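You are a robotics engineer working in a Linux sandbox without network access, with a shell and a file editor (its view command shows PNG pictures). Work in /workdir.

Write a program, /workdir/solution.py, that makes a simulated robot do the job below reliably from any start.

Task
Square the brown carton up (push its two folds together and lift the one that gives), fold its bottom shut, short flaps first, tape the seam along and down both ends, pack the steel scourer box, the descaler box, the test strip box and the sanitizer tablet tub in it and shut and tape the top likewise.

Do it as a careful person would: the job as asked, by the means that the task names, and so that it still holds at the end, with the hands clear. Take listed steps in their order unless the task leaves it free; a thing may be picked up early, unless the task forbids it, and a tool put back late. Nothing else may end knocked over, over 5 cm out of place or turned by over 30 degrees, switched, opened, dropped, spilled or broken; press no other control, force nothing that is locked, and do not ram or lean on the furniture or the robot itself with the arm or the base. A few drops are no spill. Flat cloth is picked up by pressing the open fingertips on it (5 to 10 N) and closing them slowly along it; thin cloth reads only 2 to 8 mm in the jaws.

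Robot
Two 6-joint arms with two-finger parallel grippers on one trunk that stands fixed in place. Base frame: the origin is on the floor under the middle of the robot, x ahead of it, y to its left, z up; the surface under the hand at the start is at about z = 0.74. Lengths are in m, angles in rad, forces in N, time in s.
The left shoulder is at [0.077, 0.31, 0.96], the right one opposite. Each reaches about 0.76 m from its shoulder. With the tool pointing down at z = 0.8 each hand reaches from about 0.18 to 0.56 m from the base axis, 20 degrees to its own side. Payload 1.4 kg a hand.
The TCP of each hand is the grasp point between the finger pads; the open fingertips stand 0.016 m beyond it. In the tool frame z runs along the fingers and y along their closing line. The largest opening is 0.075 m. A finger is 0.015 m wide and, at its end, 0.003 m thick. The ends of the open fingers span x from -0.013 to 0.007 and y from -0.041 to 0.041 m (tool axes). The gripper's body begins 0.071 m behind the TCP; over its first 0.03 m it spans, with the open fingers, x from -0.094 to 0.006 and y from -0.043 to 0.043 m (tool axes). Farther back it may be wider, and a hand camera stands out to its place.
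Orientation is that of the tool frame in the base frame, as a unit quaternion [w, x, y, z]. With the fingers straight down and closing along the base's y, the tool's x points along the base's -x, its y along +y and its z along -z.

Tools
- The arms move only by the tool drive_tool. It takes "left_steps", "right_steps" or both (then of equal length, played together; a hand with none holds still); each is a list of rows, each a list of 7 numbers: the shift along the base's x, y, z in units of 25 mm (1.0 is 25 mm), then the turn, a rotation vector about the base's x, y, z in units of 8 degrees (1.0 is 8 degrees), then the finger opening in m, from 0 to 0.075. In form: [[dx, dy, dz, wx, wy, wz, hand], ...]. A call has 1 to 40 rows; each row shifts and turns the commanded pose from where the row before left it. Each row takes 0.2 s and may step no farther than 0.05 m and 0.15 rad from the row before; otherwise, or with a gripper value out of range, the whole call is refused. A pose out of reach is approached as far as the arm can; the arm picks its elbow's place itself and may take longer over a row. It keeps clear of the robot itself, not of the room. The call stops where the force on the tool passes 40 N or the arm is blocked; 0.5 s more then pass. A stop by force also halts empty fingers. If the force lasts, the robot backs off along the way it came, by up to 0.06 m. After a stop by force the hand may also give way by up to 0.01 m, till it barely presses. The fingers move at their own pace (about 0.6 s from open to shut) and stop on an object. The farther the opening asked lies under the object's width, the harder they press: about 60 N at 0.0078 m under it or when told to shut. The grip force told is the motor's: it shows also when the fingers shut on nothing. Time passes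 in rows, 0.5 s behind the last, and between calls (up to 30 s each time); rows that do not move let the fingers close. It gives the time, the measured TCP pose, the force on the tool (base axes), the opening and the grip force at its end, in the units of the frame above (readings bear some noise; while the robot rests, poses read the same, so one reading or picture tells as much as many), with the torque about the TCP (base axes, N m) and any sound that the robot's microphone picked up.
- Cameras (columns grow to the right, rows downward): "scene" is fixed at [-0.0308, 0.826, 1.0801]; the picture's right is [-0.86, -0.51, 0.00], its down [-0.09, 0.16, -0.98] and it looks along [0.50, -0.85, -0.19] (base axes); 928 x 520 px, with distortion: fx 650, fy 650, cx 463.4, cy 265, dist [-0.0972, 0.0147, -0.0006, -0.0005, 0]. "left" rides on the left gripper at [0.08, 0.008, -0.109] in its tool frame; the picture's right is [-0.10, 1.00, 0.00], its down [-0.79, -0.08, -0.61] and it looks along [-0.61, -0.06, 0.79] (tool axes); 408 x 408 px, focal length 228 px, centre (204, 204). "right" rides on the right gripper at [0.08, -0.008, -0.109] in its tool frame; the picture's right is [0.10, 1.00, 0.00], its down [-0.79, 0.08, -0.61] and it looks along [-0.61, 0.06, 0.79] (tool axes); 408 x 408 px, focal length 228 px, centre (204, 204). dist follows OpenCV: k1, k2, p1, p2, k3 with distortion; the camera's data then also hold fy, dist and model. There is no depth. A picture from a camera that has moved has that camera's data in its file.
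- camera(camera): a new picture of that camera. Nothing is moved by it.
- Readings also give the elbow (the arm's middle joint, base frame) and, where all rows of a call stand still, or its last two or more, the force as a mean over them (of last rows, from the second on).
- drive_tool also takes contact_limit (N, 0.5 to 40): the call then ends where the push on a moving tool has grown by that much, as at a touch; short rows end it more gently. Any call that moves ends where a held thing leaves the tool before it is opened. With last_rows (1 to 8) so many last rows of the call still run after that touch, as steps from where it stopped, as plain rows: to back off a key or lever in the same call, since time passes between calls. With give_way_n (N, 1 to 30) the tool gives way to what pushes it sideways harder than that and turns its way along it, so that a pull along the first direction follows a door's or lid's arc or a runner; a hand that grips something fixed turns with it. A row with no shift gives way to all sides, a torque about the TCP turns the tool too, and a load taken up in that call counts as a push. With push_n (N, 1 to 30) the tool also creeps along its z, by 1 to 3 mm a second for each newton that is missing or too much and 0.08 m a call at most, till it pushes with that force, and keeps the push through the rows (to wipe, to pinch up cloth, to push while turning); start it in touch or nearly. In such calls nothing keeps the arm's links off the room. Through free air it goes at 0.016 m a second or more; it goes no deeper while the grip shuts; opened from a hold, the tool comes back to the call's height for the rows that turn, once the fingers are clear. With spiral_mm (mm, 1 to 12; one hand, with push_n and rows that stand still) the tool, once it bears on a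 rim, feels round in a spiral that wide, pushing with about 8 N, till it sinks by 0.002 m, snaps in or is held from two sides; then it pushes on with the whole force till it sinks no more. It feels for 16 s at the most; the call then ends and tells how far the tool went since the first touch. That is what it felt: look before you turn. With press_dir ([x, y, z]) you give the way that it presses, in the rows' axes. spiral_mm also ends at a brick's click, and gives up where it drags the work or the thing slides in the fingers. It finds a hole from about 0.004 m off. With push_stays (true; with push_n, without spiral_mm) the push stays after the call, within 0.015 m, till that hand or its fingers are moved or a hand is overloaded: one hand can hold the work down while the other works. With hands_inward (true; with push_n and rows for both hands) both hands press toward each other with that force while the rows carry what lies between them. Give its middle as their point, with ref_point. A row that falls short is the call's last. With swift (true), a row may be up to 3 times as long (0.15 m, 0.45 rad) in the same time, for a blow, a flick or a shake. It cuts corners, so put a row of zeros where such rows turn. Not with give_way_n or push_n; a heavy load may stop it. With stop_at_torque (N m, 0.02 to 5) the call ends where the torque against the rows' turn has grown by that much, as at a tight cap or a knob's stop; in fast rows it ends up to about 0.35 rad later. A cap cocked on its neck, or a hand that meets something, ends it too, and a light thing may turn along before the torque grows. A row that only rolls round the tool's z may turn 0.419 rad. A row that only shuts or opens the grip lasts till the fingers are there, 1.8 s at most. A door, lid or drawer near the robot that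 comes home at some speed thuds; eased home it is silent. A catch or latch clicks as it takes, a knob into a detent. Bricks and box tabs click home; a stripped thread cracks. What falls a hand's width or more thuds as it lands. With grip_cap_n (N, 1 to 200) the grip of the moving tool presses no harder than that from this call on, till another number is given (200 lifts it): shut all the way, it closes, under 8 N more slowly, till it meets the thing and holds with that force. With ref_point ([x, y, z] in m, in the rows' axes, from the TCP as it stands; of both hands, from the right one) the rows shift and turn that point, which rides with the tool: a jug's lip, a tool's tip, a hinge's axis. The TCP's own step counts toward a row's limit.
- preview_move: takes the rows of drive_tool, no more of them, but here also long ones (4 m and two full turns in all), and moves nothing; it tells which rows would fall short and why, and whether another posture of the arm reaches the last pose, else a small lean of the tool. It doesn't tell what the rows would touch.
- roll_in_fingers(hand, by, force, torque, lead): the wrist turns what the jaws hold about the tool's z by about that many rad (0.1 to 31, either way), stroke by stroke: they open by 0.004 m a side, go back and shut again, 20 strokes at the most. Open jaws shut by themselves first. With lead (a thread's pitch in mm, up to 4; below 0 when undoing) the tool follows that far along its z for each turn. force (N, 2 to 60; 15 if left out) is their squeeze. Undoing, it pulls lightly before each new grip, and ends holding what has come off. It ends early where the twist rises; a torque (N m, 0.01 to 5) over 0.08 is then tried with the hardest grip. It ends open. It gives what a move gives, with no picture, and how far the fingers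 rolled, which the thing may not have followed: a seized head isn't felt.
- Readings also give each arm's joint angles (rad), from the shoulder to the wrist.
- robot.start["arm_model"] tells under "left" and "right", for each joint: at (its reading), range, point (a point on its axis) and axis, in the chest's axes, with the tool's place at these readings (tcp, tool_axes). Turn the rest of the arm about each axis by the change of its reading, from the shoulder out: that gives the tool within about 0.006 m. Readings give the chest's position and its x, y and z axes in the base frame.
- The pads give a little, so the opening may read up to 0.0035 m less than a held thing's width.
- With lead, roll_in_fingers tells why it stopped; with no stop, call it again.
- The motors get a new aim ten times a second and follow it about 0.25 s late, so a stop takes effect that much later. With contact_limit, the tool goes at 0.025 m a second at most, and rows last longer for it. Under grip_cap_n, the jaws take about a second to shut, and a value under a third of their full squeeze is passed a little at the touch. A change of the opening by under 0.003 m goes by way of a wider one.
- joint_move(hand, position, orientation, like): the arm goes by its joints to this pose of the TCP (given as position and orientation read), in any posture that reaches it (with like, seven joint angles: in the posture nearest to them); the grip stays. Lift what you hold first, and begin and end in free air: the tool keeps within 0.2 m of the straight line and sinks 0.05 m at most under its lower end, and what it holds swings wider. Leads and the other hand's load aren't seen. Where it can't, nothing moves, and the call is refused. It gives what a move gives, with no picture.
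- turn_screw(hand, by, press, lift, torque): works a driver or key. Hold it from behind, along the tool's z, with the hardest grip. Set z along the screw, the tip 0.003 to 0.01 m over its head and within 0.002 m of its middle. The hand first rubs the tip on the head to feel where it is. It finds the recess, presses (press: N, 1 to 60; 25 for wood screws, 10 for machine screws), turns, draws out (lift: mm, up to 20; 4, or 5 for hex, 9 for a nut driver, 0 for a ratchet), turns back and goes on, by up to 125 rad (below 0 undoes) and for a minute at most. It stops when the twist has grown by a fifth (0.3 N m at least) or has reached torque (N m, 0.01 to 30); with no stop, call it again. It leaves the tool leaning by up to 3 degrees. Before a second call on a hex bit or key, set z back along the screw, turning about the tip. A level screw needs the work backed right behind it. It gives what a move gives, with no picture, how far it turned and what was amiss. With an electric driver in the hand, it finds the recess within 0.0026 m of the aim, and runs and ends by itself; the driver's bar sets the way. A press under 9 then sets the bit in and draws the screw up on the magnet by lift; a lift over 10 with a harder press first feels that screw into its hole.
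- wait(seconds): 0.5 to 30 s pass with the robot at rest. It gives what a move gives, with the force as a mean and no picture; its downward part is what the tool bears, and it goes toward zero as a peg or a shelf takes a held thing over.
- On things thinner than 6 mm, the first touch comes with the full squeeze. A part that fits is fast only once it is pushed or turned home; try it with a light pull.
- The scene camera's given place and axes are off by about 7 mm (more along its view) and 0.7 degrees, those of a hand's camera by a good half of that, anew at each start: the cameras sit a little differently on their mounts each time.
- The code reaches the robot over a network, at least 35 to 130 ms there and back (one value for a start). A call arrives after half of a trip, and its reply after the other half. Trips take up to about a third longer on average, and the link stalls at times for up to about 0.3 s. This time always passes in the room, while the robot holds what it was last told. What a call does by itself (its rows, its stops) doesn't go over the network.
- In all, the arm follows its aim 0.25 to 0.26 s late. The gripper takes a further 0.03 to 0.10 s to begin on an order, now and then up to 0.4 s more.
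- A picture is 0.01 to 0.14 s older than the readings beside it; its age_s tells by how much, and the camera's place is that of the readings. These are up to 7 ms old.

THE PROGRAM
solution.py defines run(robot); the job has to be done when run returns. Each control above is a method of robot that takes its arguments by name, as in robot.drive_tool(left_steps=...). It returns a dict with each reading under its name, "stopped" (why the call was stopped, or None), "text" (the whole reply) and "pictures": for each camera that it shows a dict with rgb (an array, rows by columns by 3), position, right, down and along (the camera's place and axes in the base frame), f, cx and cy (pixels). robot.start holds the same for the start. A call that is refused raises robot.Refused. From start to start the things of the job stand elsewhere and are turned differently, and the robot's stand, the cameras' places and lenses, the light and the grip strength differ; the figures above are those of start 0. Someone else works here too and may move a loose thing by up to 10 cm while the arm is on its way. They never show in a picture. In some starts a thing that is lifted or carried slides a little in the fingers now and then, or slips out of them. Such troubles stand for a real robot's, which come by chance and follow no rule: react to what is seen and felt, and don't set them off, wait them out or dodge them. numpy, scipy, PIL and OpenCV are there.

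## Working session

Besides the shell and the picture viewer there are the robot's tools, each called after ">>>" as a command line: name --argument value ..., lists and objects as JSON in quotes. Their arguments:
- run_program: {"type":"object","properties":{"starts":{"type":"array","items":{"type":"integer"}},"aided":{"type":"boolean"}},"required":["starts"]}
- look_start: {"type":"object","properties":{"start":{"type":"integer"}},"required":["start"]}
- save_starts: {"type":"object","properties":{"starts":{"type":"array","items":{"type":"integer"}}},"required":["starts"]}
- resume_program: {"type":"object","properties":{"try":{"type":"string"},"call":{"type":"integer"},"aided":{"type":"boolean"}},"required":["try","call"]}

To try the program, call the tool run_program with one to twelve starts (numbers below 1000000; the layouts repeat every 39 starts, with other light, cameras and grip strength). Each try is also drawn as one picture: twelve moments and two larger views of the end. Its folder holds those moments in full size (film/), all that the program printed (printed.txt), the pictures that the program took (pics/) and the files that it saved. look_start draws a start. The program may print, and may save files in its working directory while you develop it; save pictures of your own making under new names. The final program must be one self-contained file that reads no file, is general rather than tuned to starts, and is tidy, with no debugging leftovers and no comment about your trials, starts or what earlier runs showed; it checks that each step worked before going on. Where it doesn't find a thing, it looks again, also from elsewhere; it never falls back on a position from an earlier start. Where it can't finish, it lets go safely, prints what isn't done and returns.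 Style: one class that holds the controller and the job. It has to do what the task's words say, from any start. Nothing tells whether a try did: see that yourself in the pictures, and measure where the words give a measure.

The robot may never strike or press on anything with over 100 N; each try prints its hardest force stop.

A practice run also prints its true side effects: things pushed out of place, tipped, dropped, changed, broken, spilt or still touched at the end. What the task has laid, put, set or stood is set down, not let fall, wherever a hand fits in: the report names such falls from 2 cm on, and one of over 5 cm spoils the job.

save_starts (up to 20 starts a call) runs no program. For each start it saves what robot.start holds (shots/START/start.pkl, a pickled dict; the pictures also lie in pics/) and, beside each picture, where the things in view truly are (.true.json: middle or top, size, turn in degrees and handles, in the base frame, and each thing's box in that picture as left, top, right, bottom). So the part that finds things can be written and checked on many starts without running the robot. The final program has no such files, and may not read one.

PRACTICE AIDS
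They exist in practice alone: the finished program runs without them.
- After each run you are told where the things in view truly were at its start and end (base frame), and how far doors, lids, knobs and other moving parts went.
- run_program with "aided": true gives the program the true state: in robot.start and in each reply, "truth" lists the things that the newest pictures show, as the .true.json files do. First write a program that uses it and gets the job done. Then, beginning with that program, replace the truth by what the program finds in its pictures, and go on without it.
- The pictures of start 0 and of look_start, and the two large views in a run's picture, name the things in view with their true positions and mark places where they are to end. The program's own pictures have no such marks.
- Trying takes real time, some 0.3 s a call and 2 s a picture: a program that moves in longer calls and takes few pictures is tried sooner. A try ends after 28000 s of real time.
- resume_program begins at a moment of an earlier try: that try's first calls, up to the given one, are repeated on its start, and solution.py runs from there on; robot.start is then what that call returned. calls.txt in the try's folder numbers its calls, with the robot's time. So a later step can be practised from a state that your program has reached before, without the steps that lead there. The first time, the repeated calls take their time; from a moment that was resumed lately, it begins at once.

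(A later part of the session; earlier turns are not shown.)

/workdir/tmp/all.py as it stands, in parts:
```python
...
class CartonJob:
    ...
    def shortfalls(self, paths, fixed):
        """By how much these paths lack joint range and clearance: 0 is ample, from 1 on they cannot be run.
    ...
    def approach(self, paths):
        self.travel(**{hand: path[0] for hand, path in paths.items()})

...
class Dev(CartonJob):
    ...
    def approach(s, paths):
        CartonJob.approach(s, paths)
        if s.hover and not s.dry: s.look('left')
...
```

>>> run_program --starts '[5,32]' --aided true

```text
start 5: the program ran to its end; ended at 152 s after 76 calls; force stops 0; side effects: none; picture: runs/068_start5/film.png
truly, at the start (base frame, m): brown carton middle [0.492, 0.012, 0.742], turned -111.0 degrees; steel scourer box middle [0.35, 0.253, 0.762], turned -80.0 degrees; brown carton inside top [0.446, 0.03, 0.828], turned -111.0 degrees; descaler box middle [0.56, 0.266, 0.758], turned 30.0 degrees; test strip box middle [0.441, 0.224, 0.753], turned -99.0 degrees; sanitizer tablet tub middle [0.748, 0.148, 0.762], turned 171.0 degrees; brown carton back bottom flap middle [0.338, -0.11, 0.752], turned to 0.0 degrees (shut 90.0, open 0.0); brown carton right bottom flap middle [0.328, -0.144, 0.745], turned to -0.0 degrees (shut 90.0, open 0.0); brown carton front bottom flap middle [0.4, 0.048, 0.742], turned to 0.0 degrees (shut 90.0, open 0.0); brown carton left bottom flap middle [0.416, 0.079, 0.749], turned to 0.0 degrees (shut 90.0, open 0.0); brown carton back wall middle [0.43, -0.146, 0.752], turned to 178.0 degrees (shut 90.0, open 0.0); brown carton left wall middle [0.505, 0.045, 0.749], turned to 2.0 degrees (shut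 90.0, open 0.0); brown carton back top flap middle [0.522, -0.182, 0.752], turned to 0.0 degrees (shut 90.0, open 0.0); blue tea towel middle [0.482, 0.452, 0.764], its own corners [[0.42, 0.548, 0.742], [0.437, 0.417, 0.741], [0.462, 0.351, 0.742], [0.618, 0.532, 0.742]], 27% lying open; brown carton front top flap middle [0.584, -0.024, 0.742], turned to 0.0 degrees (shut 90.0, open 0.0); brown carton left top flap middle [0.593, 0.01, 0.749], turned to 0.0 degrees (shut 90.0, open 0.0)
truly, at the end (base frame, m): brown carton middle [0.473, -0.013, 0.742], turned -111.0 degrees; steel scourer box middle [0.35, 0.253, 0.762], turned -80.0 degrees; descaler box middle [0.56, 0.266, 0.758], turned 30.0 degrees; test strip box middle [0.443, 0.228, 0.753], turned -100.0 degrees; sanitizer tablet tub middle [0.748, 0.148, 0.762], turned 171.0 degrees; brown carton back wall middle [0.477, -0.003, 0.915], turned to 86.5 degrees (shut 90.0, open 0.0); brown carton back top flap middle [0.569, -0.038, 0.915], turned to 0.0 degrees (shut 90.0, open 0.0); brown carton back bottom flap middle [0.385, 0.032, 0.915], turned to 0.0 degrees (shut 90.0, open 0.0); brown carton right wall middle [0.432, -0.122, 0.829], turned to 93.5 degrees (shut 90.0, open 0.0); brown carton right bottom flap middle [0.343, -0.088, 0.828], turned to -0.0 degrees (shut 90.0, open 0.0); blue tea towel middle [0.482, 0.452, 0.764], its own corners [[0.42, 0.548, 0.742], [0.437, 0.417, 0.741], [0.462, 0.351, 0.742], [0.618, 0.532, 0.742]], 27% lying open; brown carton left wall middle [0.519, 0.106, 0.828], turned to 93.5 degrees (shut 90.0, open 0.0); brown carton left bottom flap middle [0.43, 0.139, 0.828], turned to 0.7 degrees (shut 90.0, open 0.0); brown carton left top flap middle [0.607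, 0.072, 0.828], turned to 0.0 degrees (shut 90.0, open 0.0); brown carton front bottom flap middle [0.381, 0.022, 0.742], turned to 0.0 degrees (shut 90.0, open 0.0); cream linen tray middle [0.75, 0.475, 0.755], turned -90.0 degrees
truly, parts that move: brown carton back bottom flap turns from 90 (shut) to 0 (open) degrees: 0 at the start, 0 to 0 on the way, 0 at the end; brown carton right bottom flap turns from 90 (shut) to 0 (open) degrees: -0 at the start, -0 to -0 on the way, -0 at the end; brown carton front bottom flap turns from 90 (shut) to 0 (open) degrees: 0 at the start, 0 to 0 on the way, 0 at the end; brown carton left bottom flap turns from 90 (shut) to 0 (open) degrees: 0 at the start, 0 to 0.7 on the way, 0.7 at the end; brown carton back wall turns from 90 (shut) to 0 (open) degrees: 178 at the start, 45 to 178 on the way, 86.5 at the end; brown carton left wall turns from 90 (shut) to 0 (open) degrees: 2 at the start, 2 to 135 on the way, 93.5 at the end; brown carton back top flap turns from 90 (shut) to 0 (open) degrees: 0 at the start, 0 to 0 on the way, 0 at the end; brown carton front top flap turns from 90 (shut) to 0 (open) degrees: 0 at the start, 0 to 0 on the way, 0 at the end
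done 76

start 32: the program ran to its end; ended at 151 s after 69 calls; force stops 0; side effects: none; picture: runs/068_start32/film.png
truly, at the start (base frame, m): steel scourer box middle [0.241, 0.044, 0.762], turned -86.0 degrees; brown carton inside top [0.281, -0.178, 0.828], turned -65.0 degrees; descaler box middle [0.481, 0.042, 0.758], turned -20.0 degrees; test strip box middle [0.357, 0.085, 0.753], turned 67.0 degrees; sanitizer tablet tub middle [0.632, 0.037, 0.762], turned -92.0 degrees; blue tea towel middle [0.382, 0.302, 0.764], its own corners [[0.32, 0.398, 0.742], [0.337, 0.267, 0.741], [0.362, 0.201, 0.742], [0.518, 0.382, 0.742]], 27% lying open; brown carton left wall middle [0.311, -0.125, 0.749], turned to 2.0 degrees (shut 90.0, open 0.0); brown carton left bottom flap middle [0.226, -0.165, 0.749], turned to 0.0 degrees (shut 90.0, open 0.0); brown carton front bottom flap middle [0.237, -0.199, 0.742], turned to 0.0 degrees (shut 90.0, open 0.0); brown carton left top flap middle [0.397, -0.085, 0.749], turned to 0.0 degrees (shut 90.0, open 0.0); brown carton front top flap middle [0.416, -0.115, 0.742], turned to 0.0 degrees (shut 90.0, open 0.0); brown carton back wall middle [0.398, -0.31, 0.752], turned to 178.0 degrees (shut 90.0, open 0.0); brown carton back bottom flap middle [0.309, -0.352, 0.752], turned to 0.0 degrees (shut 90.0, open 0.0); brown carton right wall middle [0.413, -0.342, 0.745], turned to 2.0 degrees (shut 90.0, open 0.0); brown carton right bottom flap middle [0.327, -0.383, 0.745], turned to -0.0 degrees (shut 90.0, open 0.0); brown carton back top flap middle [0.488, -0.269, 0.752], turned to 0.0 degrees (shut 90.0, open 0.0)
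truly, at the end (base frame, m): brown carton middle [0.375, -0.173, 0.742], turned -67.0 degrees; steel scourer box middle [0.241, 0.044, 0.762], turned -86.0 degrees; test strip box middle [0.357, 0.085, 0.753], turned 67.0 degrees; sanitizer tablet tub middle [0.632, 0.037, 0.762], turned -92.0 degrees; brown carton back wall middle [0.374, -0.169, 0.915], turned to 88.9 degrees (shut 90.0, open 0.0); brown carton back top flap middle [0.465, -0.131, 0.915], turned to 0.0 degrees (shut 90.0, open 0.0); brown carton back bottom flap middle [0.283, -0.208, 0.916], turned to -1.2 degrees (shut 90.0, open 0.0); brown carton right wall middle [0.422, -0.283, 0.829], turned to 91.1 degrees (shut 90.0, open 0.0); brown carton right top flap middle [0.509, -0.246, 0.829], turned to -0.0 degrees (shut 90.0, open 0.0); brown carton right bottom flap middle [0.334, -0.32, 0.829], turned to -0.0 degrees (shut 90.0, open 0.0); brown carton left wall middle [0.327, -0.059, 0.829], turned to 91.1 degrees (shut 90.0, open 0.0); brown carton left bottom flap middle [0.24, -0.096, 0.829], turned to 1.3 degrees (shut 90.0, open 0.0); brown carton left top flap middle [0.415, -0.022, 0.829], turned to 0.0 degrees (shut 90.0, open 0.0); brown carton front bottom flap middle [0.284, -0.211, 0.742], turned to 0.0 degrees (shut 90.0, open 0.0); blue tea towel middle [0.382, 0.302, 0.764], its own corners [[0.32, 0.398, 0.742], [0.337, 0.267, 0.741], [0.362, 0.201, 0.742], [0.518, 0.382, 0.742]], 27% lying open; carton leaflet middle [0.696, -0.275, 0.873], turned -87.0 degrees
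truly, parts that move: brown carton left wall turns from 90 (shut) to 0 (open) degrees: 2 at the start, 2 to 134.4 on the way, 91.1 at the end; brown carton left bottom flap turns from 90 (shut) to 0 (open) degrees: 0 at the start, 0 to 3.3 on the way, 1.3 at the end; brown carton front bottom flap turns from 90 (shut) to 0 (open) degrees: 0 at the start, 0 to 0 on the way, 0 at the end; brown carton left top flap turns from 90 (shut) to 0 (open) degrees: 0 at the start, 0 to 0 on the way, 0 at the end; brown carton front top flap turns from 90 (shut) to 0 (open) degrees: 0 at the start, 0 to 0 on the way, 0 at the end; brown carton back wall turns from 90 (shut) to 0 (open) degrees: 178 at the start, 45.6 to 178 on the way, 88.9 at the end; brown carton back bottom flap turns from 90 (shut) to 0 (open) degrees: 0 at the start, -1.2 to 0 on the way, -1.2 at the end; brown carton right wall turns from 90 (shut) to 0 (open) degrees: 2 at the start, 2 to 134.4 on the way, 91.1 at the end
done 69
```

```bash
cd /workdir; for s in 5 32; do echo "#### $s"; awk '/CK 2/,0' runs/068_start$s/log.txt | grep -v '^ *File\|^    [a-z~]\|^     \+[~^]' | cut -c1-190 | head -24; done; ls runs/068_start32/pics | tail
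```

```text
#### 5
CK 2 40 t=88
   40 plan plan_squaring -0.00058 -0.0343 -5.8e-18 18 -31 4.83 25.7 -39.3 3.81e-19 5 -0.322 7.59 | 0.02 0.9s 
   42 square_up 1 2 l [-1, 0, 0] r [-4, 0, 1]
   50 found [1, 4, 0] [17, 27, 6] h [13, 5]
   59 found [2, 3, 1] [-2, 3, -3] h [11, -2]
   60 square_up 6 8 l [-3, -4, 0] r [1, 2, -6]
   61 square_up 8 11 l [-1, -2, 0] r [-7, -5, -9]
   61 span [5]
   62 k 11 l [1, 0, 0] [-7.0, 1.0, 7.0] r [9, -4, -6] [8.0, -1.0, 1.0] zl [0] [0, 0, 0, 0, -1, -1] [-9, 65, 62, 39, -33, 0]
   63 k 12 l [1, 0, 0] [-6.0, 0.0, 7.0] r [8, -4, -3] [10.0, -3.0, 4.0] zl [0] [0, 0, 0, 0, -1, -1] [-9, 65, 62, 39, -33, 0]
   64 k 13 l [-8, -2, -13] [-8.0, 5.0, -3.0] r [9, -3, -2] [10.0, -2.0, 6.0] zl [7] [0, 1, 0, 0, 2, 1] [-8, 59, 71, 31, -36, -5]
   66 k 14 l [-7, -5, -16] [-7.0, 6.0, -2.0] r [6, -2, 1] [7.0, -2.0, 7.0] zl [16] [0, 1, 0, 0, 2, 1] [-7, 54, 81, 20, -39, -11]
   68 k 15 l [0, -5, -14] [-4.0, 6.0, -3.0] r [-3, -2, 4] [5.0, -2.0, 8.0] zl [18] [0, 1, 0, 0, 2, 0] [-6, 54, 81, 19, -40, -11]
   70 k 16 l [-1, 2, -2] [3.0, -2.0, 0.0] r [-7, -2, 3] [4.0, -3.0, 7.0] zl [88] [0, 1, -1, 0, 0, 0] [13, 65, 43, 62, -45, 14]
   71 k 17 l [-1, 2, -2] [2.0, -2.0, 0.0] r [-8, 0, 2] [2.0, -4.0, 6.0] zl [88] [0, 1, -1, 0, 0, 0] [13, 65, 43, 62, -45, 14]
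   75 square_up 20 None l [1, 0, -2] r [0, 6, -2]
#### 32
CK 2 40 t=92
   40 plan plan_squaring 0.011 -0.0296 -2.75 -11.4 -29.1 -2.51 4.47 -37.7 0 5 0 5 | 0.08 0.8s 
   42 square_up 1 2 l [-1, 1, 0] r [0, -1, 1]
   52 found [-4, 6, 1] [2, 0, 3] h [13, -4]
   53 square_up 3 8 l [2, 0, 2] r [-6, 2, -11]
   54 square_up 8 11 l [0, 1, 0] r [-7, -3, -6]
   54 span [1]
   55 k 11 l [-1, 0, 0] [-8.0, -2.0, 6.0] r [1, -8, -3] [10.0, 2.0, 3.0] zl [0] [0, 0, 0, 0, 0, 0] [-38, 40, 116, 2, -23, -65]
   56 k 12 l [-1, 0, 0] [-9.0, -2.0, 6.0] r [2, -9, -2] [8.0, 3.0, 6.0] zl [0] [0, 0, 0, 0, 0, 0] [-38, 40, 116, 2, -23, -65]
   57 k 13 l [-12, -1, -14] [-0.0, 3.0, -4.0] r [1, -9, -3] [7.0, 4.0, 6.0] zl [6] [0, 1, 0, 2, 1, 0] [-40, 34, 122, -5, -18, -69]
   59 k 14 l [-9, -1, -12] [1.0, 3.0, -3.0] r [5, -8, -2] [7.0, 3.0, 7.0] zl [20] [0, 1, 0, 2, 1, 0] [-43, 28, 131, -17, -11, -73]
   61 k 15 l [-6, 0, -9] [0.0, 1.0, -3.0] r [1, -8, 1] [4.0, 3.0, 9.0] zl [23] [0, 1, 0, 0, 0, 0] [-43, 26, 135, -20, -10, -74]
   63 k 16 l [0, -1, 0] [3.0, 1.0, -2.0] r [-7, -8, 2] [1.0, 3.0, 9.0] zl [90] [0, 0, 0, 0, 0, 0] [-33, -24, 167, 0, -16, -66]
   64 k 17 l [-1, -1, 0] [2.0, 0.0, -1.0] r [-6, -9, 2] [-0.0, 3.0, 10.0] zl [90] [0, 0, 0, 0, 0, 0] [-33, -24, 167, 0, -16, -66]
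   68 square_up 20 None l [-2, 1, -1] r [-4, 4, 1]
035_left.json
035_left.png
039_right.json
039_right.png
076_left.json
076_left.png
078_left.json
078_left.png
080_left.json
080_left.png
```

```bash
cd /workdir
for s in 16 2; do echo "#### $s"; awk '/== 5/,0' runs/066_start$s/log.txt | grep -v '^ *File\|^    [a-z~]\|^     \+[~^]' | cut -c1-150 | head -24; done; echo "### 8"; awk '$1>168 && $1<220' runs/066_start8/log.txt | cut -c1-200 | head -24
```

```text
#### 16
== 5 taping its bottom
   109 gun True take_gun [378, -578] 41 moved [-2, -3] err [-6, -1] -1 tilt 0
   115 hold_flaps 1 2 l [-1, 2, -1]
   118 push True 3 calls l [-4, 7, -2] [0.0, 0.0, -7.6]
   121 tape_seam [-80, 0, 13] e [-8, 0, 1] l [7, 1, -2] w 0.0218 rips 0
   122 tape_seam [-35, 0, 13] e [-5, -2, 1] l [7, 1, -2] w 0.0218 rips 0
   123 tape_seam [15, 0, 13] e [-5, -1, 0] l [7, 2, -2] w 0.0218 rips 0
   125 tape_seam [-80, 0, 70] e [-3, -4, 2] l [7, 2, -2] w 0.0218 rips 0
   130 carton True 177 0.9 0.2s at [429, -211] [-75, -180, 88] [54, 90, 52, 90] moved [4, -5] -1
   130    true: err [0, 5] [0, 0] z -1 {'back b': 53, 'front b': 53, 'left b': 99, 'left wall': 88, 'right b': 89}
   130 FAILED tape_seam the tape does not hold the flaps [('tape_seam', 1397)]
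   136 carton True 121 0.64 0.1s at [428, -212] [-75, -180, 88] [53, 90, 56, 90] moved [-2, -1] 0
   136    true: err [-1, 4] [0, 0] z -1 {'back b': 56, 'front b': 53, 'left b': 99, 'left wall': 88, 'right b': 89}
   138 hold_flaps 1 2 l [1, 1, -3]
   141 push True 3 calls l [-2, 5, -1] [0.0, 0.0, -7.4]
   144 tape_seam [-80, 0, 13] e [-7, -1, 0] l [6, 1, -1] w 0.0218 rips 0
   145 tape_seam [-35, 0, 13] e [-6, -2, 1] l [6, 1, -1] w 0.0218 rips 0
   146 tape_seam [15, 0, 13] e [-6, -1, 0] l [6, 1, -1] w 0.0218 rips 0
   148 tape_seam [-80, 0, 70] e [-5, -4, 3] l [6, 1, -1] w 0.0218 rips 0
   153 carton True 162 0.82 0.2s at [430, -215] [-75, -180, 88] [54, 90, 52, 90] moved [3, -4] 0
   153    true: err [-1, 5] [0, 0] z -1 {'back b': 53, 'front b': 53, 'left b': 99, 'left wall': 88, 'right b': 89}
   153 FAILED tape_seam the tape does not hold the flaps [('tape_seam', 1397)]
   159 carton True 165 0.85 0.2s at [430, -217] [-76, -180, 88] [54, 90, 55, 90] moved [0, -1] -1
   159    true: err [-1, 4] [-1, 0] z -1 {'back b': 56, 'front b': 54, 'left b': 99, 'left wall': 88, 'right b': 89}
#### 2
== 5 taping its bottom
   100 gun True take_gun [382, -602] 38 moved [2, 1] err [0, 0] 0 tilt 0
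   106 hold_flaps 1 2 l [-1, 0, -1]
   109 push True 3 calls l [-5, 7, -3] [0.0, 0.0, -7.4]
   112 tape_seam [-80, 0, 13] e [-2, 3, -5] l [7, 3, -3] w 0.0218 rips 1
   113 tape_seam [-35, 0, 13] e [-3, 4, -5] l [7, 3, -3] w 0.0218 rips 2
   114 tape_seam [15, 0, 13] e [-6, 4, -4] l [7, 3, -2] w 0.0218 rips 1
   116 tape_seam [-80, 0, 70] e [-5, -6, 3] l [7, 3, -2] w 0.0218 rips 0
   121 carton True 123 0.72 0.2s at [375, -187] [-76, -180, 87] [91, 90, 12, 90] moved [2, -1] -1
   121    true: err [5, 4] [1, -1] z -1 {'back b': 90, 'front b': 90, 'left b': 101, 'left wall': 88, 'right b': 97}
   121 FAILED tape_seam the tape does not hold the flaps [('tape_seam', 1397)]
   127 carton True 110 0.67 0.1s at [375, -186] [-76, -180, 87] [92, 90, 13, 90] moved [1, 1] 0
   127    true: err [5, 5] [1, -1] z -1 {'back b': 90, 'front b': 90, 'left b': 101, 'left wall': 88, 'right b': 97}
   129 hold_flaps 1 2 l [0, 1, 0]
   132 push True 3 calls l [-5, 8, -3] [0.0, 0.0, -7.0]
   135 tape_seam [-80, 0, 13] e [-3, 3, -5] l [9, 2, -3] w 0.0218 rips 1
   136 tape_seam [-35, 0, 13] e [-3, 3, -4] l [9, 2, -3] w 0.0218 rips 1
   137 tape_seam [15, 0, 13] e [-6, 3, -5] l [9, 2, -3] w 0.0218 rips 2
   139 tape_seam [-80, 0, 70] e [-4, -7, 4] l [9, 2, -3] w 0.0218 rips 0
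   144 carton True 117 0.66 0.2s at [380, -200] [-77, -180, 87] [92, 90, 93, 90] moved [5, -13] -1
   144    true: err [4, 5] [1, -1] z -1 {'back b': 90, 'front b': 90, 'left b': 101, 'left wall': 88, 'right b': 97}
   146 back_carton 1 None l [0, 3, -2]
   149 tape_end [-137, 0, -65] e [-9, -6, 6] l [4, -2, -4] w 0.0218 rips 0
   150 tape_end [-137, 0, -65] e [1, -6, 5] l [-1, -1, -3] w 0.0218 rips 0
### 8
   171 carton True 332 0.83 0.2s at [459, -160] [41, -180, 88] [91, 90, 87, 90] moved [10, 3] 4
   171    true: err [3, 2] [0, 1] z -1 {'back b': 90, 'front b': 90, 'left b': 100, 'left wall': 88, 'right b': 96}
   171 plan turn_round 47.7 -25.8 -10.3 58.9 -18.5 -8.53 58.8 20.1 8.79 55.3 28.2 16 | 0.19 0.5s 
   173 turn_round 1 None l [1, -1, -5] r [0, 3, -2]
   177 carton True 265 0.75 0.2s at [482, -160] [111, -180, 87] [94, 90, 91, 90] moved [23, 0] 8
   177    true: err [4, 1] [1, -1] z -1 {'back b': 90, 'front b': 90, 'left b': 100, 'left wall': 88, 'right b': 96}
   179 gun True take_gun [386, -595] 38 moved [6, 3] err [2, 1] 0 tilt 0
   185 FAILED tape_seam a move was stopped (stopped in row 3 (right hand): the held thing left the tool; the commanded pose is now the measured one) [('tape_seam', 1386), ('travel', 733), ('move', 178
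   193 carton True 236 0.67 0.2s at [482, -157] [-69, -180, 89] [95, 90, 92, 90] moved [0, 3] 0
   193    true: err [4, 5] [1, 1] z -1 {'back b': 90, 'front b': 90, 'left b': 100, 'left wall': 88, 'right b': 96}
   195 gun False take_gun
   195 gun False take_gun
   197 gun False take_gun
   197 gun False take_gun
   199 gun False take_gun
   199 gun False take_gun
   199 FAILED tape_seam the tape gun cannot be found [('tape_seam', 1382), ('ready_gun', 1323), ('put_gun', 1301), ('take_gun', 1276), ('find_gun', 891)]
   206 carton True 218 0.62 0.2s at [482, -158] [-69, -180, 89] [96, 90, 92, 90] moved [1, -1] 0
   206    true: err [4, 4] [1, 1] z -1 {'back b': 90, 'front b': 90, 'left b': 100, 'left wall': 88, 'right b': 96}
   208 gun False take_gun
   208 gun False take_gun
   210 gun False take_gun
   210 gun False take_gun
   212 gun False take_gun
```

View /workdir/runs/066_start8/film.png

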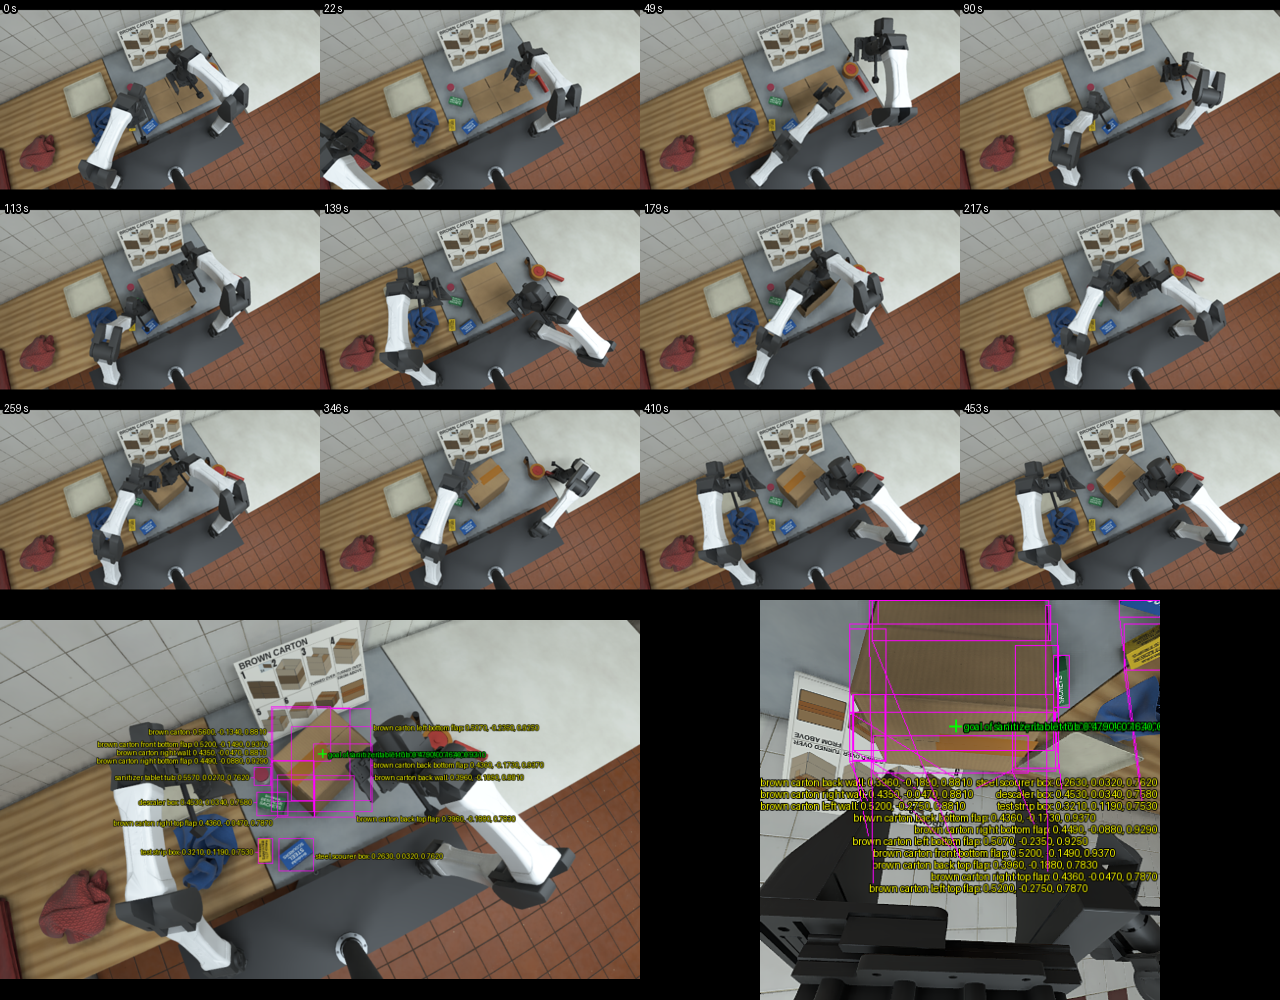

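```bash
cd /workdir; ls; wc -l src/*.py
```

```text
__pycache__
b.sh
crop.py
dev
dry.py
last.sh
mk.sh
mont.py
pics
r.sh
runs
shots
solution.py
src
src_old_1820
src_old_1900
start0
tmp
   458 src/a_head.py
   181 src/b_ctl.py
    97 src/b_plan.py
   241 src/c_see.py
   286 src/d_fold.py
   156 src/e_tape.py
   153 src/f_pack.py
   106 src/g_job.py
   134 src/z_dev.py
  1812 total
```

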